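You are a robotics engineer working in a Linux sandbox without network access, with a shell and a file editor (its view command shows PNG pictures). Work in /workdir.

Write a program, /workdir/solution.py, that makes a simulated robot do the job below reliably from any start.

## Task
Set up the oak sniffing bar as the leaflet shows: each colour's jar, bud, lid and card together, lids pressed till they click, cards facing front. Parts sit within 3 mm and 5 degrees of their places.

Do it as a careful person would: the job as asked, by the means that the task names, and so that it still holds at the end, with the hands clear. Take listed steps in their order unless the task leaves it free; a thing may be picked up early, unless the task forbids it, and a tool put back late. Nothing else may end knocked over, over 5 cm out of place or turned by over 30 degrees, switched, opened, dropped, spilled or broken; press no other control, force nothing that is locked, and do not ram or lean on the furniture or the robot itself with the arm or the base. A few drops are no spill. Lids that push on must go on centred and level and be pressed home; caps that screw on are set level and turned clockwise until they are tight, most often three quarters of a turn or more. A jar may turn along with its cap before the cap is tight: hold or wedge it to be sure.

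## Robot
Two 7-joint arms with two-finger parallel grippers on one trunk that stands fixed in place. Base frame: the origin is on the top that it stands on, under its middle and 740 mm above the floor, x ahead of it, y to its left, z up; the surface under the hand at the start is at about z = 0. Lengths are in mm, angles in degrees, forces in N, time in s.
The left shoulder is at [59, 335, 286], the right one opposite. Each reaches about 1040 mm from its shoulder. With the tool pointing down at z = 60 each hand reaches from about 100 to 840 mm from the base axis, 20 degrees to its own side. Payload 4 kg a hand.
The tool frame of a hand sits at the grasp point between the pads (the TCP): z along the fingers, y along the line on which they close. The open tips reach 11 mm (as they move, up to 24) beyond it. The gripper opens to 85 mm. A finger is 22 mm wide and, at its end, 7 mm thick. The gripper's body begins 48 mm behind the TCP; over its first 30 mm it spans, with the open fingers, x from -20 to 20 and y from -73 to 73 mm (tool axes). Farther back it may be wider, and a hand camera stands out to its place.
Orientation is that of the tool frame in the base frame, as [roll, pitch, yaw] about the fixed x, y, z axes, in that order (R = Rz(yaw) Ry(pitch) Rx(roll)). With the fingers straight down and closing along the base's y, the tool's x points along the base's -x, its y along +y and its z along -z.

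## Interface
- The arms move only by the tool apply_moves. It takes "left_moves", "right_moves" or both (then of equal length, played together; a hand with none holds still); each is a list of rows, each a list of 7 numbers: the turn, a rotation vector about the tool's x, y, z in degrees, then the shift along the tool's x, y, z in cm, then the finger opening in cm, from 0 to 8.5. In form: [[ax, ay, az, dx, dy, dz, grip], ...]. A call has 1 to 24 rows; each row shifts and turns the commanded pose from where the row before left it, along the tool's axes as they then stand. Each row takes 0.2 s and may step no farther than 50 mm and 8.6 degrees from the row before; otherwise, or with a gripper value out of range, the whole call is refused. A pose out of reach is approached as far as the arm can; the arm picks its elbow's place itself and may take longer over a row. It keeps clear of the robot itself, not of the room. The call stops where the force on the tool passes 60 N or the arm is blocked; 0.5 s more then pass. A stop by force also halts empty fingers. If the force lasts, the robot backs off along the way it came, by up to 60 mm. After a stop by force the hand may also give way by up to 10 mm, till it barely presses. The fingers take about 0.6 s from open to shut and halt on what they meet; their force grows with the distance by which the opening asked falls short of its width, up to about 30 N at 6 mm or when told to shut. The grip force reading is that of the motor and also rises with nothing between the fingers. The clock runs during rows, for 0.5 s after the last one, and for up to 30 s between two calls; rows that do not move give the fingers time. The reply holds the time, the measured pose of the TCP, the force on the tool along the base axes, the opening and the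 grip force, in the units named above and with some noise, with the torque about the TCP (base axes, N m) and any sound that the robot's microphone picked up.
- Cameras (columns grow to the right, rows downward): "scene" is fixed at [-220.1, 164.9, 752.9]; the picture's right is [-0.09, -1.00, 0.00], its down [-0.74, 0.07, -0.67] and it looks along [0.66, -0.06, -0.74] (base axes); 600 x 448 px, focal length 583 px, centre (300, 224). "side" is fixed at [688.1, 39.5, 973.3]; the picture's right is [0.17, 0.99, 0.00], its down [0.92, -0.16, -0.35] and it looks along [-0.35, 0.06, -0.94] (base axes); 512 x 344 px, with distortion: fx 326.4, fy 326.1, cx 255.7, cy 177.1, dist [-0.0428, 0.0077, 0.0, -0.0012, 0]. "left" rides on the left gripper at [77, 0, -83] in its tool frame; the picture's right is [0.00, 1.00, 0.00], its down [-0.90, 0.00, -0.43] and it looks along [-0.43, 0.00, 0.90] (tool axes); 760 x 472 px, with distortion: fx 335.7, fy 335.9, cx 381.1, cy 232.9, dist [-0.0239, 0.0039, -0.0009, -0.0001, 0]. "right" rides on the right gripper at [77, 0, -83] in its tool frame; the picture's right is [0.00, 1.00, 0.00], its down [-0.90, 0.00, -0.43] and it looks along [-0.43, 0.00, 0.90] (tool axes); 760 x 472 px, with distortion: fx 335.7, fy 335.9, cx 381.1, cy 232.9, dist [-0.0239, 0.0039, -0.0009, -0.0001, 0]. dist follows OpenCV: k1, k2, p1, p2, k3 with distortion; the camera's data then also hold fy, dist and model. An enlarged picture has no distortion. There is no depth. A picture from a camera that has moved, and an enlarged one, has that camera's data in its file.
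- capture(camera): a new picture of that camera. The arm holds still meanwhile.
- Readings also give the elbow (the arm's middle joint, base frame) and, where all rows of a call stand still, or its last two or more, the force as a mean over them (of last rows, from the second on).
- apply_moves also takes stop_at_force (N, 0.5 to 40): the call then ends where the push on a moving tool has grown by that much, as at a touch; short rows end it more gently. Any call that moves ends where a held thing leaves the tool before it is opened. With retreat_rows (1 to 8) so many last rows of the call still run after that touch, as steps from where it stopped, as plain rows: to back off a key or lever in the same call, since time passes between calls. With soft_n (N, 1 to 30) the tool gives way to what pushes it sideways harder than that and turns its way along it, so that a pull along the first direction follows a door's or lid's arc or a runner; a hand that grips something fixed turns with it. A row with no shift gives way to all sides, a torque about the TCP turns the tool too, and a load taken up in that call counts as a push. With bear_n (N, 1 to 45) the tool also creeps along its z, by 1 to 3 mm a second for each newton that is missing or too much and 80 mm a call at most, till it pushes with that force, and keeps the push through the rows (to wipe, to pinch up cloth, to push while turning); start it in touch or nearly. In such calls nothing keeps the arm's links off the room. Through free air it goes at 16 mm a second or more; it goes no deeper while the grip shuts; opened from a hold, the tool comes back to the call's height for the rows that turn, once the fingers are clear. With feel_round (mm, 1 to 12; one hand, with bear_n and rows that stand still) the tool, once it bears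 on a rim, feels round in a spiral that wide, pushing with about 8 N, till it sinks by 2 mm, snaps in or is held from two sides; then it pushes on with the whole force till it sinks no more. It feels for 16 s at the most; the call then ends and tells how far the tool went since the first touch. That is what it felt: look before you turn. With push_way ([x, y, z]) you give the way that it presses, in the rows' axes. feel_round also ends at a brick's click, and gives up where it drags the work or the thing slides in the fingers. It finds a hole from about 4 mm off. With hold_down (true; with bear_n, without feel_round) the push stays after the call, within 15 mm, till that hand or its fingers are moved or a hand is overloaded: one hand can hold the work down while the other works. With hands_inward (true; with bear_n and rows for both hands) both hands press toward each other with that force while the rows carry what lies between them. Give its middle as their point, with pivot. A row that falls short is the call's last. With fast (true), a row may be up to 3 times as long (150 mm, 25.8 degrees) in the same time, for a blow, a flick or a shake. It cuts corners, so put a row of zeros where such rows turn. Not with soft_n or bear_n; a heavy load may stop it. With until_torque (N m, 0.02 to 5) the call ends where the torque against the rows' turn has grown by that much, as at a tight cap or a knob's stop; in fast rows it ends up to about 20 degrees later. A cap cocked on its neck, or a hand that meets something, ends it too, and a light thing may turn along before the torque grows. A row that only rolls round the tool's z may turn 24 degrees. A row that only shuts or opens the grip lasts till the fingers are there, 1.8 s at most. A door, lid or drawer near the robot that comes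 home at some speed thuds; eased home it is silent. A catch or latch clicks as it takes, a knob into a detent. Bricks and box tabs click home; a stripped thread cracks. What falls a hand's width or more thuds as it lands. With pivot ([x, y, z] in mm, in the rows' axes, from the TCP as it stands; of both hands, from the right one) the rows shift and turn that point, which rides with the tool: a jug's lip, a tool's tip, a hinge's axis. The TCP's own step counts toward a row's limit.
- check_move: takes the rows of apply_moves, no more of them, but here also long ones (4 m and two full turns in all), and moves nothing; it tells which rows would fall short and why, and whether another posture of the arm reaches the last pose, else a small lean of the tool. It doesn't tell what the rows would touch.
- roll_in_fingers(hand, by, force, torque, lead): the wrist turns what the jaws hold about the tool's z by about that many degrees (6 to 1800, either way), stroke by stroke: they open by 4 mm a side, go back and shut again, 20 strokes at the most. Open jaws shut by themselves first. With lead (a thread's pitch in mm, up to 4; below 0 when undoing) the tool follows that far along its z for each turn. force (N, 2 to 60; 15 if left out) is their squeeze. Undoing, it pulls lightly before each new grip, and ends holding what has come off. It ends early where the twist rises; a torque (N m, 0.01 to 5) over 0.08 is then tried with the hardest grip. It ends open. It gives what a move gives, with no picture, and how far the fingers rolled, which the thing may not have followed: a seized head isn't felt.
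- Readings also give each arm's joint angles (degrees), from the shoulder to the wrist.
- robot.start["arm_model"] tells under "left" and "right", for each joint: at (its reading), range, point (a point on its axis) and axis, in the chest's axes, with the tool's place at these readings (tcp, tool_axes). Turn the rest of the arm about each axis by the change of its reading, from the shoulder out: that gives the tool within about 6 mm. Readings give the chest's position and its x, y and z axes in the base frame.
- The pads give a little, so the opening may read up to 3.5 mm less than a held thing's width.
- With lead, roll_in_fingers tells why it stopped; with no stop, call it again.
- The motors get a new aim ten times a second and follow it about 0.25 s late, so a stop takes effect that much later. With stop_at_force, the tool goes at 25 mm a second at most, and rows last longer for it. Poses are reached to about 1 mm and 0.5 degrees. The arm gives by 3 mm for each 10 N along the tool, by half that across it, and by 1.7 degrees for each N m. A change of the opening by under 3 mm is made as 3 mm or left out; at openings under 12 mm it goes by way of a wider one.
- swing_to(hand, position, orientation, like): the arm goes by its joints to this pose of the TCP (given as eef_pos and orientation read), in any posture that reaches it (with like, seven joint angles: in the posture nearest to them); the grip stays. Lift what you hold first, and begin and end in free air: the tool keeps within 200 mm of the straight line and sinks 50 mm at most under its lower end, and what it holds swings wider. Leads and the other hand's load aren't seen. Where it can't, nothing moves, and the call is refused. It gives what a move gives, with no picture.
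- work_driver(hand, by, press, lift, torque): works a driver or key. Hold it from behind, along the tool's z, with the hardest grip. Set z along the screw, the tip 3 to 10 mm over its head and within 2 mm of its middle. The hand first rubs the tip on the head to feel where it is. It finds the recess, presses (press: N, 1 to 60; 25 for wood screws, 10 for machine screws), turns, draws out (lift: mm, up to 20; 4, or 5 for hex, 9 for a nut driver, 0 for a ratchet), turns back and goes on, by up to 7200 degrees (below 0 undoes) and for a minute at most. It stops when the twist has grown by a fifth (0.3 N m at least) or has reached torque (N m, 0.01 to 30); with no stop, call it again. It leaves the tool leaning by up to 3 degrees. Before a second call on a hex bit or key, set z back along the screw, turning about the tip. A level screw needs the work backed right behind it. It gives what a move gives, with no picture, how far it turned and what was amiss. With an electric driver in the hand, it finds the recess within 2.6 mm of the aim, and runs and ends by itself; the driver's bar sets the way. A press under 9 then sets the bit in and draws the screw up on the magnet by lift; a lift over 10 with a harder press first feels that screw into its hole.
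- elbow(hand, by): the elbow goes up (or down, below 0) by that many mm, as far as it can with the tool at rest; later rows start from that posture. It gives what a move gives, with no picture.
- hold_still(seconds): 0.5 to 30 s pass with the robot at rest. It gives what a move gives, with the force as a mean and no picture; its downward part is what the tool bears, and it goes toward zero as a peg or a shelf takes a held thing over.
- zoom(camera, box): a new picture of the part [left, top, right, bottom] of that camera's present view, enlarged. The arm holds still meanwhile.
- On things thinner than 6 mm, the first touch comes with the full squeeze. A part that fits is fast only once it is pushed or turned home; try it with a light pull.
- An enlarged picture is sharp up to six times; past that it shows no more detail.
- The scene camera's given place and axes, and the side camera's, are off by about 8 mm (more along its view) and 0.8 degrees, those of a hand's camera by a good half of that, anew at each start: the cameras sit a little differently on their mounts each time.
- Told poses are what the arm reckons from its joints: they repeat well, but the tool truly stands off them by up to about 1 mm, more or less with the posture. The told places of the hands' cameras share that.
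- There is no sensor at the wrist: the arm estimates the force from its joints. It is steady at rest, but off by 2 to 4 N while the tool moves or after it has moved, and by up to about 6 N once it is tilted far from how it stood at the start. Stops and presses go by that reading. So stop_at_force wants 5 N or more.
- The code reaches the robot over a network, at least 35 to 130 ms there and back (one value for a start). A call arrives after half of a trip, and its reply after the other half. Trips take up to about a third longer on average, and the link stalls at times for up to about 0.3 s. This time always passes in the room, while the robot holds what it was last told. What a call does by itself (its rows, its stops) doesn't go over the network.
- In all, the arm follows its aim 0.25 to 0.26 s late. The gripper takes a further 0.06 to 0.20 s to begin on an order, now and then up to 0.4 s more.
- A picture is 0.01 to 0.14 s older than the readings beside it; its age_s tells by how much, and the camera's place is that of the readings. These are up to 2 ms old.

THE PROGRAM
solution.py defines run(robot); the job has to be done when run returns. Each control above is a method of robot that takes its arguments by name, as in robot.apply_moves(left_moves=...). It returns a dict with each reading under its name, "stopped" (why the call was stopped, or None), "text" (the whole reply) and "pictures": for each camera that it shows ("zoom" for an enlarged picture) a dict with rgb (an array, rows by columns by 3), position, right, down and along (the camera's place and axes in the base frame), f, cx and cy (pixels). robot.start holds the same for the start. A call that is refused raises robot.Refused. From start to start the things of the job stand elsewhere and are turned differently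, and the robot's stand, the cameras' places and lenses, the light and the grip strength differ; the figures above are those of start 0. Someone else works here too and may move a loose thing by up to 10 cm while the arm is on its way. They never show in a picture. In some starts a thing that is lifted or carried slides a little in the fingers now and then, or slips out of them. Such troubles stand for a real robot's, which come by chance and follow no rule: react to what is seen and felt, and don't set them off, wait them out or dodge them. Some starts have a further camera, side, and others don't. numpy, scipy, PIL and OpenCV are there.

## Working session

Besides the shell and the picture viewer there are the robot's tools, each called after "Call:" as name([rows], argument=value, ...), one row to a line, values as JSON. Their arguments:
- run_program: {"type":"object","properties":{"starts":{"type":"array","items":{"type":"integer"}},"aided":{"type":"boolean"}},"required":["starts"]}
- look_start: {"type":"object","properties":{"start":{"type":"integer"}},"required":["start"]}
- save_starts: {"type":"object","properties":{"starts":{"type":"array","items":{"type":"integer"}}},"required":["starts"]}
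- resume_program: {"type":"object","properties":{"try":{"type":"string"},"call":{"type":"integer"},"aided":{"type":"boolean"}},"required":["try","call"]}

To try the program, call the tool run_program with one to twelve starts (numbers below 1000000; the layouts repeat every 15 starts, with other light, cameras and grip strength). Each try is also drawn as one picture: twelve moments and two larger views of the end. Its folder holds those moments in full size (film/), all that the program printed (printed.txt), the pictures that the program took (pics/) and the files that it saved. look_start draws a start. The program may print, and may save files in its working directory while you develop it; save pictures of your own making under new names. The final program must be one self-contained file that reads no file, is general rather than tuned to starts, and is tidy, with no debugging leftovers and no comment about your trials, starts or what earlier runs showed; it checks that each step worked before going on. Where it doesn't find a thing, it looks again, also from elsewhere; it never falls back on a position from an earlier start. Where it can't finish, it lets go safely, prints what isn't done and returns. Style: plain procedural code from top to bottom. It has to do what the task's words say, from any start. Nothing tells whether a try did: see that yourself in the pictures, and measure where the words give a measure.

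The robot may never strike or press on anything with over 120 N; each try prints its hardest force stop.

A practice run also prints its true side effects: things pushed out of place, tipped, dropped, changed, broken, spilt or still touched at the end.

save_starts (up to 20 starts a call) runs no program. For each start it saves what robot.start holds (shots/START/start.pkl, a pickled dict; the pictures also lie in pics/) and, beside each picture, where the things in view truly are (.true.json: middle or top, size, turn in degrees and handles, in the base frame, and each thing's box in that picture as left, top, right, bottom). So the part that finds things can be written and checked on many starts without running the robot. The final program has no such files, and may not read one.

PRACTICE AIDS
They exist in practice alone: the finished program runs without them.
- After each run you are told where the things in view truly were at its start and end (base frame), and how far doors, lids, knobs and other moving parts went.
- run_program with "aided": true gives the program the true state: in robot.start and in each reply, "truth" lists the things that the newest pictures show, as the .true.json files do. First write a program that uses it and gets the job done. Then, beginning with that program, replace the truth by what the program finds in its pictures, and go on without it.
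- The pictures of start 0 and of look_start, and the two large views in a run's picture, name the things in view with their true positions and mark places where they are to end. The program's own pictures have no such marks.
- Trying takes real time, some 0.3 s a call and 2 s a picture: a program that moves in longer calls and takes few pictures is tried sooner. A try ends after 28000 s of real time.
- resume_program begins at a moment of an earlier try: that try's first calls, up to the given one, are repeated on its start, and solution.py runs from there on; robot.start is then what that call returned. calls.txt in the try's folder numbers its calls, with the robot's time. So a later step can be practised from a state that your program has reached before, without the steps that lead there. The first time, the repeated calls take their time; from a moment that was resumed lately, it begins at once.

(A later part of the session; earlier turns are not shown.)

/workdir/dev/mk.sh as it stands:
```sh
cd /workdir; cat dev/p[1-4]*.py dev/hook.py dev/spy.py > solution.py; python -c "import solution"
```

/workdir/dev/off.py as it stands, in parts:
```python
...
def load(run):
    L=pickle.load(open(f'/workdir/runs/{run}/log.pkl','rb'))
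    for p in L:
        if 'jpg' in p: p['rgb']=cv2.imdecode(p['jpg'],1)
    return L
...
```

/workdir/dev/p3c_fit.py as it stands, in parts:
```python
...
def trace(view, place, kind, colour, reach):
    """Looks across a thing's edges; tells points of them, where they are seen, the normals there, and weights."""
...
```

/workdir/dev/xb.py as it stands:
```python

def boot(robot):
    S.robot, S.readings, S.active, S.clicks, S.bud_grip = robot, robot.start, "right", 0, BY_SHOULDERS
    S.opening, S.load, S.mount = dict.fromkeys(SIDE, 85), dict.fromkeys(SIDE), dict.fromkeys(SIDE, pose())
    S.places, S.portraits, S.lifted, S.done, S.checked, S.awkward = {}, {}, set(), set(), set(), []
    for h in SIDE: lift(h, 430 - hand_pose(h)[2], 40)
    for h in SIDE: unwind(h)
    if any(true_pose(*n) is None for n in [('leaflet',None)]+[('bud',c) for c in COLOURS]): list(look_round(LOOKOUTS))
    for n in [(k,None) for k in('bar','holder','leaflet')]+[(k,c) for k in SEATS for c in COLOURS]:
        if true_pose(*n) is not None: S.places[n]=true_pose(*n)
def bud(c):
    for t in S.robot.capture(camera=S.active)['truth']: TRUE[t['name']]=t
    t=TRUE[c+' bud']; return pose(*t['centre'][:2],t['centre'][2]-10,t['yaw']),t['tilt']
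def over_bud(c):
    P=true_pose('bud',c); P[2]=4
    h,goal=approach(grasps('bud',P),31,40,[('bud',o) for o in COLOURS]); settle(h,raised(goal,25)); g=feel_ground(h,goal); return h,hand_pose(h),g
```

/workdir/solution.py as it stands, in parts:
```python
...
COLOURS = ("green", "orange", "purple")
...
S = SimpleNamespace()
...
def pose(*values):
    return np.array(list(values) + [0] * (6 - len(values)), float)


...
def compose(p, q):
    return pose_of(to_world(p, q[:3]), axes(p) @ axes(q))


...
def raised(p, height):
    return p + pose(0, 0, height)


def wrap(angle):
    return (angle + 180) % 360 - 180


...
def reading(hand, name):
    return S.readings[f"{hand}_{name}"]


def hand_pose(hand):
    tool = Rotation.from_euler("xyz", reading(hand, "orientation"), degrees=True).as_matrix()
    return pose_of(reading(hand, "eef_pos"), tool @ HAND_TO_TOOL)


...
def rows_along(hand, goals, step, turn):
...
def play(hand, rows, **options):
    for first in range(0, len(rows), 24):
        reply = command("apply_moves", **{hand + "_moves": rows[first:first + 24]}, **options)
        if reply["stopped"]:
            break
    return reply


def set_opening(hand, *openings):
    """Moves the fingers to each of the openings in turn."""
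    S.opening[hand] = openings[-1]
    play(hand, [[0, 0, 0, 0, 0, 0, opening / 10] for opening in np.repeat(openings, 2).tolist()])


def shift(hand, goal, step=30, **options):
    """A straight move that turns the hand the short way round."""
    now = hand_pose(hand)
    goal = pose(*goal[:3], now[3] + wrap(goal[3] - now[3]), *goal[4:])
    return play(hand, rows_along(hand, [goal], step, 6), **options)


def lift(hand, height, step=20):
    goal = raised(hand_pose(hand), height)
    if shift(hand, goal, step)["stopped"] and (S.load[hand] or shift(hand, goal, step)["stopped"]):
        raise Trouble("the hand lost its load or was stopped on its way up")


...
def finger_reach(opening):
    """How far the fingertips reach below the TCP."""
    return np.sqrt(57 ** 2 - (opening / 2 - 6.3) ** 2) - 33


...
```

```bash
cd /workdir && sed -n '388,400p' runs/104_start78/calls.txt | tr '\n' ';'; cat > dev/x17.py <<'E'
def _run(robot):
    boot(robot); rng=np.random.default_rng(int(abs(robot.start['pictures']['scene']['position'][0])*100)); T0=time.time(); n=0; F=[]
    for c in COLOURS[::-1]*3:
        if n>650: break
        P,tilt=bud(c)
        if np.hypot(*(P-S.places['bud',c])[:2])>17 or abs(P[2]-4)>2: continue
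        h,G,g=over_bud(c); shift(h,raised(G,4))
        for block in range(18):
            if block%3==0:
                set_opening(h,31); shift(h,raised(hand_pose(h),22)); P,tilt=bud(c)
                if np.hypot(*(P-S.places['bud',c])[:2])>17 or abs(P[2]-4)>2: break
                P[3]+=180*round(wrap(G[3]-P[3])/180); P[2]=g
                at=lambda z,d=np.zeros(3): compose(compose(P,pose(d[0],d[1],z+11*abs(np.sin(np.radians(G[4]))),d[2],G[4])),pose(0,0,finger_reach(21)))
                shift(h,at(25))
            else: set_opening(h,28)
            shift(h,at(4.5)); set_opening(h,28,24.8,27.2,23.2,26.4,22.4,26)
            z=7.5+rng.uniform(-.5,2); shift(h,at(z-abs(G[4])/6,rng.uniform(-1,1,3)*(1.5,.4,.7))); z0=hand_pose(h)[2]
            for a in np.arange(21.2,20.2,-.07):
                S.opening[h]=a; r=play(h,[[0]*6+[float(o)/10] for o in(a+3.2,a+3.2,a,a)]); n+=1; F.append(reading(h,'finger_force'))
                if r['stopped'] or abs(reading(h,'finger_gap')-a)>1.2:
                    print(n,c[0],'z%.1f a%.1f gap%.1f'%(z+hand_pose(h)[2]-z0,a,reading(h,'finger_gap')),F[-3:],str(r['stopped'])[11:110],flush=True)
                    if 'passed' in str(r['stopped']): break
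        set_opening(h,31); lift(h,50)
    print(n,'closures',np.mean(np.array(F)>.25),time.time()-T0)
E
sh dev/mk.sh; cat dev/xb.py dev/x17.py >> solution.py
```

```text
388 608.1 s apply_moves;389 609.5 s apply_moves;390 611.0 s apply_moves;391 612.5 s apply_moves;392 613.9 s apply_moves;393 616.1 s apply_moves;394 617.8 s apply_moves;395 619.2 s apply_moves;396 620.7 s apply_moves;397 622.2 s apply_moves;398 624.2 s apply_moves;399 626.1 s apply_moves;400 627.6 s apply_moves;
```

Call:
run_program(starts=[78,18,24,3], aided=true)

```text
start 78: the program ran to its end; ended at 974 s after 652 calls; force stops 0; side effects: none; picture: runs/107_start78/film.png
truly, at the start (base frame, mm): oak jar bar middle [302.0, -53.0, 14.0], turned -64.0 degrees; green sniffing jar middle [-6.0, 116.0, 26.0], turned -29.0 degrees; green bud middle [336.0, -415.0, 14.0], turned 14.0 degrees; green name card middle [528.0, -175.0, 63.0], turned -9.0 degrees; orange sniffing jar middle [136.0, 130.0, 26.0], turned -39.0 degrees; orange bud middle [297.0, -327.0, 14.0], turned 28.0 degrees; orange name card middle [534.0, -138.0, 63.0], turned -9.0 degrees; purple sniffing jar middle [93.0, -53.0, 26.0], turned -45.0 degrees; purple bud middle [316.0, -371.0, 14.0], turned 42.0 degrees; purple name card middle [522.0, -213.0, 63.0], turned -9.0 degrees; green lens lid middle [297.0, 169.0, 8.0], turned -51.0 degrees; orange lens lid middle [53.0, 188.0, 8.0], turned -53.0 degrees; purple lens lid middle [150.0, 260.0, 8.0], turned -56.0 degrees; leaflet middle [509.0, 195.0, 133.0], turned -49.0 degrees; card holder middle [528.0, -177.0, 13.0], turned -9.0 degrees; sample tray middle [316.0, -371.0, 4.0], turned -66.0 degrees
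truly, at the end (base frame, mm): oak jar bar middle [302.0, -53.0, 14.0], turned -64.0 degrees; green sniffing jar middle [-6.0, 116.0, 26.0], turned -29.0 degrees; green bud middle [418.0, -407.0, 10.0], turned -52.0 degrees; green name card middle [528.0, -175.0, 63.0], turned -9.0 degrees; orange sniffing jar middle [136.0, 130.0, 26.0], turned -39.0 degrees; orange bud middle [268.0, -333.0, 14.0], turned 28.0 degrees; orange name card middle [534.0, -138.0, 63.0], turned -9.0 degrees; purple sniffing jar middle [93.0, -53.0, 26.0], turned -45.0 degrees; purple bud middle [299.0, -369.0, 14.0], turned 41.0 degrees; purple name card middle [522.0, -213.0, 63.0], turned -9.0 degrees; green lens lid middle [297.0, 169.0, 8.0], turned -51.0 degrees; orange lens lid middle [53.0, 188.0, 8.0], turned -53.0 degrees; purple lens lid middle [150.0, 260.0, 8.0], turned -56.0 degrees; sample tray middle [298.0, -368.0, 4.0], turned -64.0 degrees; card holder middle [528.0, -177.0, 13.0], turned -9.0 degrees; leaflet middle [509.0, 195.0, 133.0], turned -49.0 degrees
  unwind 2 _run left
  unwind 4 _run right
12 p z8.3 a20.4 gap16.6 [0.9, 1.1, 22.7] 
281 o z8.3 a20.5 gap19.2 [0.0, 0.3, 2.2] 
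336 g z7.9 a20.8 gap19.6 [1.3, 1.2, 3.2] 
450 closures 0.14888888888888888 802.3208138942719

630 972.6

start 18: the program ran to its end; ended at 1356 s after 935 calls; force stops 1, the hardest at 60 N; side effects: none; picture: runs/107_start18/film.png
truly, at the start (base frame, mm): oak jar bar middle [302.0, -53.0, 14.0], turned -64.0 degrees; green sniffing jar middle [-6.0, 116.0, 26.0], turned -29.0 degrees; green bud middle [336.0, -415.0, 14.0], turned 14.0 degrees; green name card middle [528.0, -175.0, 63.0], turned -9.0 degrees; orange sniffing jar middle [136.0, 130.0, 26.0], turned -39.0 degrees; orange bud middle [297.0, -327.0, 14.0], turned 28.0 degrees; orange name card middle [534.0, -138.0, 63.0], turned -9.0 degrees; purple sniffing jar middle [93.0, -53.0, 26.0], turned -45.0 degrees; purple bud middle [316.0, -371.0, 14.0], turned 42.0 degrees; purple name card middle [522.0, -213.0, 63.0], turned -9.0 degrees; green lens lid middle [297.0, 169.0, 8.0], turned -51.0 degrees; orange lens lid middle [53.0, 188.0, 8.0], turned -53.0 degrees; purple lens lid middle [150.0, 260.0, 8.0], turned -56.0 degrees; card holder middle [528.0, -177.0, 13.0], turned -9.0 degrees; sample tray middle [316.0, -371.0, 4.0], turned -66.0 degrees; leaflet middle [509.0, 195.0, 133.0], turned -49.0 degrees
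truly, at the end (base frame, mm): oak jar bar middle [302.0, -53.0, 14.0], turned -64.0 degrees; green sniffing jar middle [-6.0, 116.0, 26.0], turned -29.0 degrees; green bud middle [336.0, -416.0, 14.0], turned 13.0 degrees; green name card middle [528.0, -175.0, 63.0], turned -9.0 degrees; orange sniffing jar middle [136.0, 130.0, 26.0], turned -39.0 degrees; orange bud middle [284.0, -345.0, 14.0], turned 23.0 degrees; orange name card middle [534.0, -138.0, 63.0], turned -9.0 degrees; purple sniffing jar middle [93.0, -53.0, 26.0], turned -45.0 degrees; purple bud middle [313.0, -381.0, 14.0], turned 45.0 degrees; purple name card middle [522.0, -213.0, 63.0], turned -9.0 degrees; green lens lid middle [297.0, 169.0, 8.0], turned -51.0 degrees; orange lens lid middle [53.0, 188.0, 8.0], turned -53.0 degrees; purple lens lid middle [150.0, 260.0, 8.0], turned -56.0 degrees; sample tray middle [315.0, -390.0, 4.0], turned -68.0 degrees; card holder middle [528.0, -177.0, 13.0], turned -9.0 degrees; leaflet middle [509.0, 195.0, 133.0], turned -49.0 degrees
  unwind 2 _run left
  unwind 4 _run right
7 p z8.4 a20.8 gap18.0 [0.7, 0.5, 21.4] 
276 o z7.9 a20.8 gap19.0 [0.1, 0.1, 1.0] 
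285 o z8.4 a20.2 gap19.0 [0.1, 0.7, 2.0] 
317 o z8.4 a21.1 gap19.0 [0.4, 0.1, 1.0] 
349 o z8.8 a21.0 gap19.7 [0.1, 0.6, 1.1] 
355 o z9.0 a20.6 gap19.0 [0.4, 0.1, 2.2] 
360 o z8.5 a20.2 gap18.7 [0.5, 0.3, 2.9] 
410 g z8.9 a20.9 gap19.7 [0.1, 0.7, 2.7] 
  !! stopped 581 stopped in row 4 (right hand): the force on the tool passed its limit 
416 g z8.3 a20.5 gap20.4 [0.0, 0.2, 0.1] row 4 (right hand): the force on the tool passed its limit at 60 N (the readings are from after the
427 g z7.9 a20.5 gap19.0 [0.1, 0.2, 0.8] 
442 g z7.3 a20.5 gap20.7 [2.8, 0.8, 0.1] row 4 (right hand): the held thing left the tool; the commanded pose is now the measured one
671 closures 0.3591654247391952 1312.6946020126343

916 1355.8

start 24: the program ran to its end; ended at 1586 s after 1110 calls; force stops 0; side effects: none; picture: runs/107_start24/film.png
truly, at the start (base frame, mm): oak jar bar middle [360.0, -47.0, 14.0], turned -48.0 degrees; green sniffing jar middle [54.0, 110.0, 26.0], turned -51.0 degrees; green bud middle [476.0, -345.0, 14.0], turned 47.0 degrees; green name card middle [560.0, -210.0, 63.0], turned -51.0 degrees; orange sniffing jar middle [179.0, 91.0, 26.0], turned -41.0 degrees; orange bud middle [395.0, -293.0, 14.0], turned 61.0 degrees; orange name card middle [589.0, -186.0, 63.0], turned -51.0 degrees; purple sniffing jar middle [134.0, -54.0, 26.0], turned -52.0 degrees; purple bud middle [436.0, -319.0, 14.0], turned 75.0 degrees; purple name card middle [530.0, -234.0, 63.0], turned -51.0 degrees; green lens lid middle [247.0, 203.0, 8.0], turned -49.0 degrees; orange lens lid middle [123.0, 156.0, 8.0], turned -65.0 degrees; purple lens lid middle [191.0, 319.0, 8.0], turned -23.0 degrees; leaflet middle [550.0, 138.0, 133.0], turned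 -49.0 degrees; sample tray middle [435.0, -319.0, 4.0], turned -33.0 degrees; card holder middle [559.0, -211.0, 13.0], turned -51.0 degrees
truly, at the end (base frame, mm): oak jar bar middle [360.0, -47.0, 14.0], turned -48.0 degrees; green sniffing jar middle [54.0, 110.0, 26.0], turned -51.0 degrees; green bud middle [476.0, -344.0, 14.0], turned 49.0 degrees; green name card middle [560.0, -210.0, 63.0], turned -51.0 degrees; orange sniffing jar middle [179.0, 91.0, 26.0], turned -41.0 degrees; orange bud middle [394.0, -301.0, 14.0], turned 58.0 degrees; orange name card middle [589.0, -186.0, 63.0], turned -51.0 degrees; purple sniffing jar middle [134.0, -54.0, 26.0], turned -52.0 degrees; purple bud middle [437.0, -320.0, 14.0], turned 72.0 degrees; purple name card middle [530.0, -234.0, 63.0], turned -51.0 degrees; green lens lid middle [247.0, 203.0, 8.0], turned -49.0 degrees; orange lens lid middle [123.0, 156.0, 8.0], turned -65.0 degrees; purple lens lid middle [191.0, 319.0, 8.0], turned -23.0 degrees; sample tray middle [437.0, -320.0, 4.0], turned -33.0 degrees; card holder middle [559.0, -211.0, 13.0], turned -51.0 degrees; stock carton middle [827.0, -544.0, 45.0], turned -48.0 degrees
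  unwind 2 _run left
  unwind 4 _run right
27 p z7.6 a20.4 gap20.4 [2.9, 0.8, 0.1] row 4 (right hand): the held thing left the tool; the commanded pose is now the measured one
324 o z7.3 a20.6 gap17.6 [2.8, 0.8, 19.8] 
549 g z7.6 a20.6 gap20.8 [1.6, 1.6, 0.5] row 4 (right hand): the held thing left the tool; the commanded pose is now the measured one
553 g z8.4 a20.4 gap15.2 [1.4, 0.8, 14.0] 
810 closures 0.11358024691358025 1312.4679260253906

1089 1585.8

start 3: the program ran to its end; ended at 1586 s after 1106 calls; force stops 1, the hardest at 60 N; side effects: sb bud green broken; sb bud orange broken; sb bud purple broken; picture: runs/107_start3/film.png
truly, at the start (base frame, mm): oak jar bar middle [302.0, -53.0, 14.0], turned -64.0 degrees; green sniffing jar middle [-6.0, 116.0, 26.0], turned -29.0 degrees; green bud middle [336.0, -415.0, 14.0], turned 14.0 degrees; green name card middle [528.0, -175.0, 63.0], turned -9.0 degrees; orange sniffing jar middle [136.0, 130.0, 26.0], turned -39.0 degrees; orange bud middle [297.0, -327.0, 14.0], turned 28.0 degrees; orange name card middle [534.0, -138.0, 63.0], turned -9.0 degrees; purple sniffing jar middle [93.0, -53.0, 26.0], turned -45.0 degrees; purple bud middle [316.0, -371.0, 14.0], turned 42.0 degrees; purple name card middle [522.0, -213.0, 63.0], turned -9.0 degrees; green lens lid middle [297.0, 169.0, 8.0], turned -51.0 degrees; orange lens lid middle [53.0, 188.0, 8.0], turned -53.0 degrees; purple lens lid middle [150.0, 260.0, 8.0], turned -56.0 degrees; leaflet middle [509.0, 195.0, 133.0], turned -49.0 degrees; card holder middle [528.0, -177.0, 13.0], turned -9.0 degrees; sample tray middle [316.0, -371.0, 4.0], turned -66.0 degrees
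truly, at the end (base frame, mm): oak jar bar middle [302.0, -53.0, 14.0], turned -64.0 degrees; green sniffing jar middle [-6.0, 116.0, 26.0], turned -29.0 degrees; green bud middle [338.0, -421.0, 13.0], turned 13.0 degrees; green name card middle [528.0, -175.0, 63.0], turned -9.0 degrees; orange sniffing jar middle [136.0, 130.0, 26.0], turned -39.0 degrees; orange bud middle [295.0, -328.0, 13.0], turned 23.0 degrees; orange name card middle [534.0, -138.0, 63.0], turned -9.0 degrees; purple sniffing jar middle [93.0, -53.0, 26.0], turned -45.0 degrees; purple bud middle [321.0, -376.0, 14.0], turned 41.0 degrees; purple name card middle [522.0, -213.0, 63.0], turned -9.0 degrees; green lens lid middle [297.0, 169.0, 8.0], turned -51.0 degrees; orange lens lid middle [53.0, 188.0, 8.0], turned -53.0 degrees; purple lens lid middle [150.0, 260.0, 8.0], turned -56.0 degrees; sample tray middle [317.0, -374.0, 4.0], turned -66.0 degrees; card holder middle [528.0, -177.0, 13.0], turned -9.0 degrees; leaflet middle [509.0, 195.0, 133.0], turned -49.0 degrees
  unwind 2 _run left
  unwind 4 _run right
15 p z8.2 a20.2 gap18.8 [1.0, 2.3, 21.7] 
  !! stopped 389 stopped in row 4 (right hand): the force on the tool passed its limit 
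277 o z8.7 a20.8 gap20.9 [1.7, 1.3, 0.0] row 4 (right hand): the force on the tool passed its limit at 60 N (the readings are from after the
546 g z7.2 a20.3 gap20.0 [3.6, 0.9, 0.1] row 4 (right hand): the held thing left the tool; the commanded pose is now the measured one
802 closures 0.03740648379052369 1176.3257648944855

1085 1586.0
```

```bash
cd /workdir && python3 - <<'E'
import glob,re,collections,numpy as np
tot=collections.defaultdict(lambda:[0,0,0,[]])
for f in sorted(glob.glob('runs/*/trace.txt')):
    run=f.split('/')[1]
    for l in open(f):
        if re.match(r'\d+ (set_opening|go|_run|still|run)<',l):
            m=re.search(r'\[([^\]]*)\] gap ([\d.-]+)/([\d.-]+) ask ([\d.]+)',l)
            if not m: continue
            P=[float(x) for x in m[1].split()]; g,ff,a=map(float,m.groups()[1:])
            if P[2]>55 or len(P)<6: continue
            if 10<=a<=14: k='shoulder'
            elif 17<=a<=21.7: k='side z%d'%(P[2]//2*2)+(' firm' if a<19.7 else '')+(' rolled' if abs(P[5])>10 else '')+(' pitched' if abs(P[4])>5 else '')
            elif 29<=a<=34 and run.startswith('094'): k='ends'
            else: continue
            t=tot[k]; t[0]+=1; t[1]+=ff>.25
            if g<a-1.2 or 'passed' in l: t[2]+=1; t[3].append(run[:3]+('!' if 'passed' in l else '*' if ff>8 else ''))
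for k in sorted(tot): print(k,*tot[k][:3],' '.join(tot[k][3]))
E
```

```text
ends 390 163 18 094 094 094 094 094 094 094 094 094 094 094 094 094 094 094 094 094 094
shoulder 5714 1320 7 043* 047! 062! 063! 063 100 100
side z26 firm 2 0 0 
side z28 122 7 0 
side z30 517 242 5 096 096* 096 096 096
side z30 firm 25 14 0 
side z30 firm rolled 21 10 0 
side z30 pitched 3 2 0 
side z30 rolled 3 1 0 
side z32 211 150 5 036 096 096 096 096!
side z32 firm 173 78 0 
side z32 firm pitched 20 18 0 
side z32 firm rolled 194 110 0 
side z32 pitched 29 26 0 
side z32 rolled 48 2 0 
side z34 1669 626 11 072! 095 095 095 095 095 096 102 102* 104 107*
side z34 firm 17 9 1 035*
side z34 firm pitched 59 54 2 106* 106*
side z34 firm rolled 28 12 0 
side z34 pitched 546 203 15 072 072 072 072 075 095 100* 102 102 102 102 104 107 107 107!
side z34 rolled 6 0 0 
side z36 1420 340 17 072 075* 075 075 096 096 096 100! 102 104 106 107* 107! 107 107* 107* 107*
side z36 firm rolled 47 4 0 
side z36 pitched 369 92 8 065 102 102 106* 107 107 107 107
side z36 rolled 6 0 0 
side z38 39 3 1 100
side z38 firm rolled 137 43 0 
side z38 pitched 6 1 0 
side z38 rolled 24 0 0 
side z40 firm rolled 19 11 0 
side z42 8 0 0 
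side z42 firm 24 0 0 
side z44 9 0 1 104!
side z44 firm 12 0 0 
side z44 firm rolled 3 0 2 066 066
side z46 firm rolled 17 0 4 066 066 066 066
side z46 rolled 3 0 2 066 066
side z48 1 1 0 
side z50 24 19 1 096
side z52 2 1 0 
side z52 rolled 2 0 0 
side z54 7 5 0 
```

```bash
cd /workdir && cat > dev/x18.py <<'E'
def _run(robot):
    boot(robot); rng=np.random.default_rng(int(abs(robot.start['pictures']['scene']['position'][0])*100)); n=0; out={v:'' for v in V}
    for c in COLOURS[::-1]*3:
        if n>=110: break
        P,tilt=bud(c)
        if np.hypot(*(P-S.places['bud',c])[:2])>17 or abs(P[2]-4)>2: continue
        h,G,g=over_bud(c); shift(h,raised(G,4))
        for block in range(8):
            set_opening(h,31); shift(h,raised(hand_pose(h),22)); P,tilt=bud(c)
            if np.hypot(*(P-S.places['bud',c])[:2])>17 or abs(P[2]-4)>2: break
            P[3]+=180*round(wrap(G[3]-P[3])/180); P[2]=g
            at=lambda z,d=np.zeros(3): compose(compose(P,pose(d[0],d[1],z+11*abs(np.sin(np.radians(G[4]))),d[2],G[4])),pose(0,0,finger_reach(21)))
            shift(h,at(25))
            for k in rng.permutation(len(V)):
                v=V[k]; z,a=v; n+=1; d=rng.uniform(-1,1,3)*(1.5,.4,.7)
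                A=at(max(z+rng.uniform(-.4,.4)-abs(G[4])/6,2),d); shift(h,A); set_opening(h,28,24.8,27.2,23.2,26.4,22.4,26)
                set_opening(h,a+3.2,a); f=reading(h,'finger_force'); gap=reading(h,'finger_gap')
                play(h,rows_along(h,[raised(A,6)],3,5)+[[0]*6+[a/10]]*8); f2=reading(h,'finger_force')
                out[v]+=('%x'%min(15,round(f2)) if f2>.45 else '.')+('(%.1f/%d)'%(gap,f) if gap<a-1.2 or f>8 else '')
                shift(h,A,3); set_opening(h,a+3.2)
        set_opening(h,31); lift(h,50)
        for v in V: out[v]+=' p%d|'%G[4]
    for v in V: print(v,out[v])
V=[(4.5,20.2),(4.5,19.5),(6.5,20.2),(6.5,19.5),(8,19.8)]
E
sh dev/mk.sh; cat dev/xb.py dev/x18.py >> solution.py
```

```text
(no output)
```

Call:
run_program(starts=[78,18,24,3,105,100], aided=true)

```text
start 78: the program ran to its end; ended at 1378 s after 782 calls; force stops 0; side effects: sb bud green broken; sb bud orange broken; picture: runs/108_start78/film.png
truly, at the start (base frame, mm): oak jar bar middle [302.0, -53.0, 14.0], turned -64.0 degrees; green sniffing jar middle [-6.0, 116.0, 26.0], turned -29.0 degrees; green bud middle [336.0, -415.0, 14.0], turned 14.0 degrees; green name card middle [528.0, -175.0, 63.0], turned -9.0 degrees; orange sniffing jar middle [136.0, 130.0, 26.0], turned -39.0 degrees; orange bud middle [297.0, -327.0, 14.0], turned 28.0 degrees; orange name card middle [534.0, -138.0, 63.0], turned -9.0 degrees; purple sniffing jar middle [93.0, -53.0, 26.0], turned -45.0 degrees; purple bud middle [316.0, -371.0, 14.0], turned 42.0 degrees; purple name card middle [522.0, -213.0, 63.0], turned -9.0 degrees; green lens lid middle [297.0, 169.0, 8.0], turned -51.0 degrees; orange lens lid middle [53.0, 188.0, 8.0], turned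 -53.0 degrees; purple lens lid middle [150.0, 260.0, 8.0], turned -56.0 degrees; leaflet middle [509.0, 195.0, 133.0], turned -49.0 degrees; card holder middle [528.0, -177.0, 13.0], turned -9.0 degrees; sample tray middle [316.0, -371.0, 4.0], turned -66.0 degrees
truly, at the end (base frame, mm): oak jar bar middle [302.0, -53.0, 14.0], turned -64.0 degrees; green sniffing jar middle [-6.0, 116.0, 26.0], turned -29.0 degrees; green bud middle [332.0, -424.0, 14.0], turned 13.0 degrees; green name card middle [528.0, -175.0, 63.0], turned -9.0 degrees; orange sniffing jar middle [136.0, 130.0, 26.0], turned -39.0 degrees; orange bud middle [289.0, -346.0, 14.0], turned 30.0 degrees; orange name card middle [534.0, -138.0, 63.0], turned -9.0 degrees; purple sniffing jar middle [93.0, -53.0, 26.0], turned -45.0 degrees; purple bud middle [313.0, -385.0, 14.0], turned 44.0 degrees; purple name card middle [522.0, -213.0, 63.0], turned -9.0 degrees; green lens lid middle [297.0, 169.0, 8.0], turned -51.0 degrees; orange lens lid middle [53.0, 188.0, 8.0], turned -53.0 degrees; purple lens lid middle [150.0, 260.0, 8.0], turned -56.0 degrees; sample tray middle [316.0, -383.0, 4.0], turned -68.0 degrees; card holder middle [528.0, -177.0, 13.0], turned -9.0 degrees; leaflet middle [509.0, 195.0, 133.0], turned -49.0 degrees
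  unwind 2 _run left
  unwind 4 _run right
(4.5, 20.2) 211112.. p0|22111. p-9|1221.... p0|
(4.5, 19.5) 223222.. p0|322224 p-9|3222.... p0|
(6.5, 20.2) 213111.. p0|.(18.9/1)21..1 p-9|1.12.... p0|
(6.5, 19.5) 322212.. p0|.011.1(18.1/0) p-9|2122.... p0|
(8, 19.8) 211211.. p0|1011.1 p-9|.1.1.... p0|

756 1377.5

start 18: the program ran to its end; ended at 1444 s after 853 calls; force stops 0; side effects: none; picture: runs/108_start18/film.png
truly, at the start (base frame, mm): oak jar bar middle [302.0, -53.0, 14.0], turned -64.0 degrees; green sniffing jar middle [-6.0, 116.0, 26.0], turned -29.0 degrees; green bud middle [336.0, -415.0, 14.0], turned 14.0 degrees; green name card middle [528.0, -175.0, 63.0], turned -9.0 degrees; orange sniffing jar middle [136.0, 130.0, 26.0], turned -39.0 degrees; orange bud middle [297.0, -327.0, 14.0], turned 28.0 degrees; orange name card middle [534.0, -138.0, 63.0], turned -9.0 degrees; purple sniffing jar middle [93.0, -53.0, 26.0], turned -45.0 degrees; purple bud middle [316.0, -371.0, 14.0], turned 42.0 degrees; purple name card middle [522.0, -213.0, 63.0], turned -9.0 degrees; green lens lid middle [297.0, 169.0, 8.0], turned -51.0 degrees; orange lens lid middle [53.0, 188.0, 8.0], turned -53.0 degrees; purple lens lid middle [150.0, 260.0, 8.0], turned -56.0 degrees; card holder middle [528.0, -177.0, 13.0], turned -9.0 degrees; sample tray middle [316.0, -371.0, 4.0], turned -66.0 degrees; leaflet middle [509.0, 195.0, 133.0], turned -49.0 degrees
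truly, at the end (base frame, mm): oak jar bar middle [302.0, -53.0, 14.0], turned -64.0 degrees; green sniffing jar middle [-6.0, 116.0, 26.0], turned -29.0 degrees; green bud middle [334.0, -416.0, 14.0], turned 15.0 degrees; green name card middle [528.0, -175.0, 63.0], turned -9.0 degrees; orange sniffing jar middle [136.0, 130.0, 26.0], turned -39.0 degrees; orange bud middle [290.0, -343.0, 13.0], turned 29.0 degrees; orange name card middle [534.0, -138.0, 63.0], turned -9.0 degrees; purple sniffing jar middle [93.0, -53.0, 26.0], turned -45.0 degrees; purple bud middle [308.0, -377.0, 14.0], turned 43.0 degrees; purple name card middle [522.0, -213.0, 63.0], turned -9.0 degrees; green lens lid middle [297.0, 169.0, 8.0], turned -51.0 degrees; orange lens lid middle [53.0, 188.0, 8.0], turned -53.0 degrees; purple lens lid middle [150.0, 260.0, 8.0], turned -56.0 degrees; sample tray middle [316.0, -371.0, 4.0], turned -66.0 degrees; card holder middle [528.0, -177.0, 13.0], turned -9.0 degrees; leaflet middle [509.0, 195.0, 133.0], turned -49.0 degrees
  unwind 2 _run left
  unwind 4 _run right
(4.5, 20.2) 21211111 p0|1.....21 p-9|........ p0|
(4.5, 19.5) 12321211 p0|..00..22 p-9|........ p0|
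(6.5, 20.2) 21211121 p0|.......1 p-9|1....... p0|
(6.5, 19.5) 22221112 p0|0(18.0/0).....1. p-9|....11.. p0|
(8, 19.8) 21112111 p0|........ p-9|2....... p0|

826 1444.3

start 24: the program ran to its end; ended at 1431 s after 850 calls; force stops 0; side effects: none; picture: runs/108_start24/film.png
truly, at the start (base frame, mm): oak jar bar middle [360.0, -47.0, 14.0], turned -48.0 degrees; green sniffing jar middle [54.0, 110.0, 26.0], turned -51.0 degrees; green bud middle [476.0, -345.0, 14.0], turned 47.0 degrees; green name card middle [560.0, -210.0, 63.0], turned -51.0 degrees; orange sniffing jar middle [179.0, 91.0, 26.0], turned -41.0 degrees; orange bud middle [395.0, -293.0, 14.0], turned 61.0 degrees; orange name card middle [589.0, -186.0, 63.0], turned -51.0 degrees; purple sniffing jar middle [134.0, -54.0, 26.0], turned -52.0 degrees; purple bud middle [436.0, -319.0, 14.0], turned 75.0 degrees; purple name card middle [530.0, -234.0, 63.0], turned -51.0 degrees; green lens lid middle [247.0, 203.0, 8.0], turned -49.0 degrees; orange lens lid middle [123.0, 156.0, 8.0], turned -65.0 degrees; purple lens lid middle [191.0, 319.0, 8.0], turned -23.0 degrees; leaflet middle [550.0, 138.0, 133.0], turned -49.0 degrees; sample tray middle [435.0, -319.0, 4.0], turned -33.0 degrees; card holder middle [559.0, -211.0, 13.0], turned -51.0 degrees
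truly, at the end (base frame, mm): oak jar bar middle [360.0, -47.0, 14.0], turned -48.0 degrees; green sniffing jar middle [54.0, 110.0, 26.0], turned -51.0 degrees; green bud middle [470.0, -349.0, 14.0], turned 44.0 degrees; green name card middle [560.0, -210.0, 63.0], turned -51.0 degrees; orange sniffing jar middle [179.0, 91.0, 26.0], turned -41.0 degrees; orange bud middle [397.0, -300.0, 14.0], turned 61.0 degrees; orange name card middle [589.0, -186.0, 63.0], turned -51.0 degrees; purple sniffing jar middle [134.0, -54.0, 26.0], turned -52.0 degrees; purple bud middle [438.0, -319.0, 14.0], turned 73.0 degrees; purple name card middle [530.0, -234.0, 63.0], turned -51.0 degrees; green lens lid middle [247.0, 203.0, 8.0], turned -49.0 degrees; orange lens lid middle [123.0, 156.0, 8.0], turned -65.0 degrees; purple lens lid middle [191.0, 319.0, 8.0], turned -23.0 degrees; sample tray middle [436.0, -319.0, 4.0], turned -33.0 degrees; card holder middle [559.0, -211.0, 13.0], turned -51.0 degrees; stock carton middle [827.0, -544.0, 45.0], turned -48.0 degrees
  unwind 2 _run left
  unwind 4 _run right
(4.5, 20.2) ..1..1.. p0|111.0... p0|.1..1... p0|
(4.5, 19.5) ....11.. p0|1222...1 p0|11...101 p0|
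(6.5, 20.2) .(17.6/21)..11.11 p0|1221.... p0|1..0...0 p0|
(6.5, 19.5) 1.1.1111 p0|2222.1.0 p0|2.00.11. p0|
(8, 19.8) 111...1. p0|1.11.... p0|2.1...1. p0|

823 1431.2

start 3: the program ran to its end; ended at 1436 s after 846 calls; force stops 0; side effects: sb bud green broken; sb bud orange broken; sb bud purple broken; picture: runs/108_start3/film.png
truly, at the start (base frame, mm): oak jar bar middle [302.0, -53.0, 14.0], turned -64.0 degrees; green sniffing jar middle [-6.0, 116.0, 26.0], turned -29.0 degrees; green bud middle [336.0, -415.0, 14.0], turned 14.0 degrees; green name card middle [528.0, -175.0, 63.0], turned -9.0 degrees; orange sniffing jar middle [136.0, 130.0, 26.0], turned -39.0 degrees; orange bud middle [297.0, -327.0, 14.0], turned 28.0 degrees; orange name card middle [534.0, -138.0, 63.0], turned -9.0 degrees; purple sniffing jar middle [93.0, -53.0, 26.0], turned -45.0 degrees; purple bud middle [316.0, -371.0, 14.0], turned 42.0 degrees; purple name card middle [522.0, -213.0, 63.0], turned -9.0 degrees; green lens lid middle [297.0, 169.0, 8.0], turned -51.0 degrees; orange lens lid middle [53.0, 188.0, 8.0], turned -53.0 degrees; purple lens lid middle [150.0, 260.0, 8.0], turned -56.0 degrees; leaflet middle [509.0, 195.0, 133.0], turned -49.0 degrees; card holder middle [528.0, -177.0, 13.0], turned -9.0 degrees; sample tray middle [316.0, -371.0, 4.0], turned -66.0 degrees
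truly, at the end (base frame, mm): oak jar bar middle [302.0, -53.0, 14.0], turned -64.0 degrees; green sniffing jar middle [-6.0, 116.0, 26.0], turned -29.0 degrees; green bud middle [334.0, -421.0, 14.0], turned 11.0 degrees; green name card middle [528.0, -175.0, 63.0], turned -9.0 degrees; orange sniffing jar middle [136.0, 130.0, 26.0], turned -39.0 degrees; orange bud middle [295.0, -338.0, 13.0], turned 30.0 degrees; orange name card middle [534.0, -138.0, 63.0], turned -9.0 degrees; purple sniffing jar middle [93.0, -53.0, 26.0], turned -45.0 degrees; purple bud middle [318.0, -374.0, 14.0], turned 39.0 degrees; purple name card middle [522.0, -213.0, 63.0], turned -9.0 degrees; green lens lid middle [297.0, 169.0, 8.0], turned -51.0 degrees; orange lens lid middle [53.0, 188.0, 8.0], turned -53.0 degrees; purple lens lid middle [150.0, 260.0, 8.0], turned -56.0 degrees; sample tray middle [314.0, -369.0, 4.0], turned -66.0 degrees; card holder middle [528.0, -177.0, 13.0], turned -9.0 degrees; leaflet middle [509.0, 195.0, 133.0], turned -49.0 degrees
  unwind 2 _run left
  unwind 4 _run right
(4.5, 20.2) 3....... p0|122..... p-9|13...... p0|
(4.5, 19.5) 24.....0 p0|23..1... p-9|2....... p0|
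(6.5, 20.2) 14...... p0|210..... p-9|22...... p0|
(6.5, 19.5) 2....... p0|33111011 p-9|3.1....1 p0|
(8, 19.8) 2....... p0|343..... p-9|2.(16.0/22).1.... p0|

819 1435.7

start 105: the program ran to its end; ended at 1429 s after 847 calls; force stops 0; side effects: sb bud green broken; sb bud orange broken; sb bud purple broken; picture: runs/108_start105/film.png
truly, at the start (base frame, mm): oak jar bar middle [427.0, 78.0, 14.0], turned -153.0 degrees; green sniffing jar middle [426.0, 439.0, 26.0], turned -171.0 degrees; green bud middle [125.0, 28.0, 14.0], turned -36.0 degrees; green name card middle [247.0, -126.0, 63.0], turned -124.0 degrees; orange sniffing jar middle [540.0, 270.0, 26.0], turned -126.0 degrees; orange bud middle [167.0, 114.0, 14.0], turned -22.0 degrees; orange name card middle [279.0, -147.0, 63.0], turned -124.0 degrees; purple sniffing jar middle [398.0, 336.0, 26.0], turned -161.0 degrees; purple bud middle [146.0, 71.0, 14.0], turned -8.0 degrees; purple name card middle [216.0, -105.0, 63.0], turned -124.0 degrees; green lens lid middle [660.0, 173.0, 8.0], turned -133.0 degrees; orange lens lid middle [514.0, 365.0, 8.0], turned -129.0 degrees; purple lens lid middle [743.0, 212.0, 8.0], turned -165.0 degrees; leaflet middle [572.0, -139.0, 133.0], turned -139.0 degrees; card holder middle [246.0, -125.0, 13.0], turned -124.0 degrees; sample tray middle [146.0, 71.0, 4.0], turned -116.0 degrees
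truly, at the end (base frame, mm): oak jar bar middle [427.0, 78.0, 14.0], turned -153.0 degrees; green sniffing jar middle [426.0, 439.0, 26.0], turned -171.0 degrees; green bud middle [115.0, 38.0, 14.0], turned -41.0 degrees; green name card middle [247.0, -126.0, 63.0], turned -124.0 degrees; orange sniffing jar middle [540.0, 270.0, 26.0], turned -126.0 degrees; orange bud middle [164.0, 114.0, 14.0], turned -21.0 degrees; orange name card middle [279.0, -147.0, 63.0], turned -124.0 degrees; purple sniffing jar middle [398.0, 336.0, 26.0], turned -161.0 degrees; purple bud middle [141.0, 70.0, 14.0], turned -8.0 degrees; purple name card middle [216.0, -105.0, 63.0], turned -124.0 degrees; green lens lid middle [660.0, 173.0, 8.0], turned -133.0 degrees; orange lens lid middle [514.0, 365.0, 8.0], turned -129.0 degrees; purple lens lid middle [743.0, 212.0, 8.0], turned -165.0 degrees; sample tray middle [146.0, 72.0, 4.0], turned -117.0 degrees; card holder middle [246.0, -125.0, 13.0], turned -124.0 degrees
  unwind 2 _run left
  unwind 4 _run right
(4.5, 20.2) 112..... p0|........ p0|.231.... p9|
(4.5, 19.5) 242..... p0|........ p0|122..... p9|
(6.5, 20.2) 112..... p0|........ p0|1....... p9|
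(6.5, 19.5) 223..... p0|........ p0|...1.... p9|
(8, 19.8) 11...... p0|........ p0|12(18.4/2)0..... p9|

820 1428.9

start 100: the program ran to its end; ended at 1452 s after 850 calls; force stops 0; side effects: none; picture: runs/108_start100/film.png
truly, at the start (base frame, mm): oak jar bar middle [359.0, -45.0, 14.0], turned -31.0 degrees; green sniffing jar middle [-19.0, 131.0, 26.0], turned -64.0 degrees; green bud middle [320.0, -353.0, 14.0], turned 28.0 degrees; green name card middle [573.0, -264.0, 63.0], turned -50.0 degrees; orange sniffing jar middle [157.0, 79.0, 26.0], turned -41.0 degrees; orange bud middle [260.0, -278.0, 14.0], turned 42.0 degrees; orange name card middle [602.0, -239.0, 63.0], turned -50.0 degrees; purple sniffing jar middle [121.0, -120.0, 26.0], turned -25.0 degrees; purple bud middle [290.0, -316.0, 14.0], turned 56.0 degrees; purple name card middle [544.0, -288.0, 63.0], turned -50.0 degrees; green lens lid middle [225.0, 128.0, 8.0], turned -56.0 degrees; orange lens lid middle [69.0, 187.0, 8.0], turned -73.0 degrees; purple lens lid middle [311.0, 246.0, 8.0], turned -66.0 degrees; leaflet middle [555.0, 82.0, 133.0], turned -45.0 degrees; card holder middle [572.0, -264.0, 13.0], turned -50.0 degrees; sample tray middle [290.0, -316.0, 4.0], turned -52.0 degrees
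truly, at the end (base frame, mm): oak jar bar middle [359.0, -45.0, 14.0], turned -31.0 degrees; green sniffing jar middle [-19.0, 131.0, 26.0], turned -64.0 degrees; green bud middle [315.0, -358.0, 14.0], turned 27.0 degrees; green name card middle [573.0, -264.0, 63.0], turned -50.0 degrees; orange sniffing jar middle [157.0, 79.0, 26.0], turned -41.0 degrees; orange bud middle [255.0, -293.0, 13.0], turned 44.0 degrees; orange name card middle [602.0, -239.0, 63.0], turned -50.0 degrees; purple sniffing jar middle [121.0, -120.0, 26.0], turned -25.0 degrees; purple bud middle [289.0, -326.0, 14.0], turned 57.0 degrees; purple name card middle [544.0, -288.0, 63.0], turned -50.0 degrees; green lens lid middle [225.0, 128.0, 8.0], turned -56.0 degrees; orange lens lid middle [69.0, 187.0, 8.0], turned -73.0 degrees; purple lens lid middle [311.0, 246.0, 8.0], turned -66.0 degrees; sample tray middle [293.0, -321.0, 4.0], turned -52.0 degrees; card holder middle [572.0, -264.0, 13.0], turned -50.0 degrees
  unwind 2 _run left
  unwind 4 _run right
(4.5, 20.2) 1121...1 p-9|11211.1. p-10|0211132. p0|
(4.5, 19.5) 12212.00 p-9|22221121 p-10|2221122. p0|
(6.5, 20.2) 222..111 p-9|..(18.4/0)....1. p-10|1121111. p0|
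(6.5, 19.5) 1121.(15.2/1).11 p-9|211.111. p-10|212121.1 p0|
(8, 19.8) 11.1111. p-9|2011.111 p-10|11.1222. p0|

823 1452.4
```

```bash
cd /workdir && python3 - <<'E'
import re,pickle
for run in ('108_start3','108_start105','108_start18','108_start78'):
    s=''; prev=None
    L=open(f'runs/{run}/trace.txt').read().split('\n')
    for i,l in enumerate(L):
        m=re.search(r'gap ([\d.-]+)/([\d.-]+) ask ([\d.]+)',l); g,f,a=map(float,m.groups())
        if 'feel_ground' in l: s+='\n   '
        if l.split()[1].startswith('set_opening') and 19<a<20.5: s+=('%x'%min(15,round(f*2)))
    print(run,s)
    prev={}
    for p in pickle.load(open(f'runs/{run}/log.pkl','rb')): pass
for run in ('107_start3',):
    s=''
    for l in open(f'runs/{run}/trace.txt'):
        m=re.search(r'gap ([\d.-]+)/([\d.-]+) ask ([\d.]+)',l); g,f,a=map(float,m.groups())
        if 'feel_ground' in l: s+='\n   '
        if a==26 and not s.endswith(' '): s+=' '
        if 20<a<21.3: s+=('%x'%min(15,round(f*4)))
    print(run,'\n'.join(x[:150] for x in s.split('\n')))
E
ls runs/108_start3/pics | tail -4; python3 - <<'E'
import json,glob
for f in sorted(glob.glob('/workdir/runs/108_start3/pics/*true*'))[-3:]: print(f)
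E
```

```text
108_start3 
   4553685000000000000000000000000000000010
   5546786354640101000330010200102010120110
   4242857f00000010000100000000100000000100
108_start105 
   4226413631723140000000000000000000000000
   0000000000000000000000000000000000000000
   0032320240200732200000000000000000000000
108_start18 
   2342633343343534522342326232343313442223
   0110100130022100301211010000000243531231
   3210000000000000000000000000000000000000
108_start78 
   3651312423442234444124422432340000000000
   2530310354023150122400411121b0
   3243643231043335053200000000000000000000
107_start3 
   63400622208249f 000000000001000 000000000010000 000000000000000 001000000010000 100000100000001 010000000000000 000100000000000 000000000000001 000
   b475750 000000000000000 110100000000001 000000000000000 000000000000001 001000000000000 000010000000000 000000000000001 100000000000000 00001100000
   4431346d3c5e400 000000000000000 000000000000000 000000000000000 000000010010000 001000000000000 000000000000000 000000000000000 000100000000000 000
841_right.json
841_right.png
875_right.json
875_right.png
```

```bash
cd /workdir && python3 - <<'E'
import glob,re,collections,numpy as np
tot=collections.defaultdict(lambda:[0,0,0,0,[]])
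for f in sorted(glob.glob('runs/*/trace.txt')):
    run=f.split('/')[1]
    if run[:3] in('106',): continue
    for l in open(f):
        if re.match(r'\d+ (set_opening|go|_run|still|run)<',l):
            m=re.search(r'\[([^\]]*)\] gap ([\d.-]+)/([\d.-]+) ask ([\d.]+)',l)
            if not m: continue
            P=[float(x) for x in m[1].split()]; g,ff,a=map(float,m.groups()[1:])
            if P[2]>40 or len(P)<6 or abs(P[5])>10 or not 19<=a<=22: continue
            t=tot[round(a*4)/4]; t[0]+=1; t[1]+=ff>.25; t[2]+=ff>1.1
            if g<a-1.0 or 'passed' in l: t[3]+=1; t[4].append('%.1f/%.1f'%(g,ff))
for k in sorted(tot): print(k,*tot[k][:4],' '.join(tot[k][4][:12]))
E
python3 - <<'E'
import glob,re
for f in sorted(glob.glob('/workdir/runs/10[024]_*/trace.txt')):
    s=''
    for l in open(f):
        m=re.search(r'gap ([\d.-]+)/([\d.-]+) ask ([\d.]+)',l); g,ff,a=map(float,m.groups()); fn=l.split()[1]
        if not 19.5<a<21.7: continue
        if fn.startswith('set_opening<pinch'): s+=('\n    ' if a>21.55 else '')+'%x'%min(15,round(ff*5))+('*' if g<a-1 else '')
        elif fn.startswith('keeps_hold'): s+='(%.1f)'%ff
        elif 'insert_bud' in fn and 'lower' in fn: s+=' end %.1f'%ff
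    if s: print(f.split('/')[3],s.replace('\n   ',' |'))
E
```

```text
19.0 6 4 4 1 14.0/21.8
19.25 3 2 2 0 
19.5 465 278 180 7 15.2/1.6 18.4/2.2 18.4/2.5 18.0/0.6 18.0/0.5 18.4/1.3 18.1/0.6
19.75 148 81 38 3 18.4/2.0 18.7/0.6 16.0/22.1
20.0 192 141 26 13 18.4/1.2 18.7/2.5 18.7/2.2 18.7/0.9 18.4/0.2 18.0/0.0 15.7/16.0 18.2/1.5 14.3/1.4 18.4/2.1 18.8/1.9 18.7/2.6
20.25 981 363 146 13 18.7/3.1 18.3/2.4 19.0/2.0 18.7/2.9 19.2/3.2 18.8/21.7 19.2/2.8 18.4/0.7 19.0/2.4 19.0/1.9 19.0/1.6 17.6/21.0
20.5 1183 296 63 25 19.5/3.0 19.2/1.9 14.3/11.9 19.4/3.2 19.1/2.4 19.1/2.9 18.4/1.8 17.3/20.3 19.0/1.3 18.7/0.8 19.0/2.7 19.0/2.0
20.75 681 158 41 19 19.6/2.4 19.5/2.7 19.6/2.2 19.6/2.7 19.6/2.4 19.1/1.0 20.4/0.0 19.2/1.5 19.6/2.0 19.2/1.7 18.0/21.4 19.0/1.0
21.0 1225 368 52 18 19.4/2.1 19.6/1.6 20.8/0.1 19.6/1.8 19.1/0.8 19.2/2.3 19.7/2.1 19.7/1.9 19.7/2.8 19.7/2.5 19.7/1.7 19.7/1.4
21.25 470 226 30 4 19.6/5.3 20.0/5.3 20.0/2.1 20.0/2.0
21.5 446 263 22 2 19.5/0.3 20.2/0.7
21.75 83 57 2 0 
22.0 157 32 3 0 
100_start73  | 2212342d(1.8) end 2.3 | 00010000001052f*(0.1) | 000000224223408*(0.0) | 230038(0.0)406000654(0.5) end 0.0 | 100000504002220(0.0) | 000041432234422(0.8) end 0.1
100_start74  | 44426(0.7) end 0.9 | 246454e(3.1) end 2.5 | 4234356(1.1) end 1.3
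100_start78  | 443546(1.3) end 0.5 | 00002006(0.0)6(0.8) end 0.2 | 4030222305137(0.8) end 0.3
100_start79  | 445252100444435(0.0) | 211436(1.5) end 0.1 | 65426(1.0) end 0.9 | 3256(0.7) end 0.9
100_start83  | 526356(1.2) end 0.1 | 6(0.7) end 1.1 | 3256(1.0) end 0.8
102_start100  | 2006(0.3)241*444447(0.8) end 0.7
102_start103  | 131344208*(1.7) end 1.5 | 02130248*(1.1) | 41043212f*(0.0)4246(0.5) end 0.0 | 004030410c*(0.1)127*(0.2)00(0.0) | 00000012226(0.8) end 0.0 | 328(1.0) end 0.7
102_start105  | 0014223a(2.2) end 2.6 | 24200200220001a*(1.6) end 2.2 | 52436218(1.2) end 0.8
102_start110  | 201131440420204(0.1) | 000000002414464(0.0) | 266426(0.5) end 0.7 | 00000042304644a*(1.6) end 1.6
102_start125  | 000001000006(1.0) end 0.8
102_start73  | 52445246(1.4) end 0.8 | 2236(0.0)26a*(2.1) end 0.1 | 24044026(0.5) end 0.6
102_start85  | 46(0.3)24533a*(1.9) end 2.1 | 42204448*(1.7) end 1.9 | 021240112446(0.5) end 1.4
104_start100  | 230524320244262(0.0) | 000110002242245(1.1) end 1.3 | 444246(0.6) end 0.6
104_start103  | 426(0.8) end 1.1 | 402112012000221(0.0) | 006(0.0)3452012246d*(2.0) end 2.3 | 402132011042309*(1.6) end 0.2
104_start105  | 400030410622236(0.1) | 20404443a(2.9) end 2.6 | 0123012122d*(1.7) end 0.9 | 34636(1.1) end 0.4
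104_start78  | 400001262123142(0.4) | 068(0.9) end 1.3 | 3220110101a*(1.3) end 1.7 | 033424*414000000(0.0)
```

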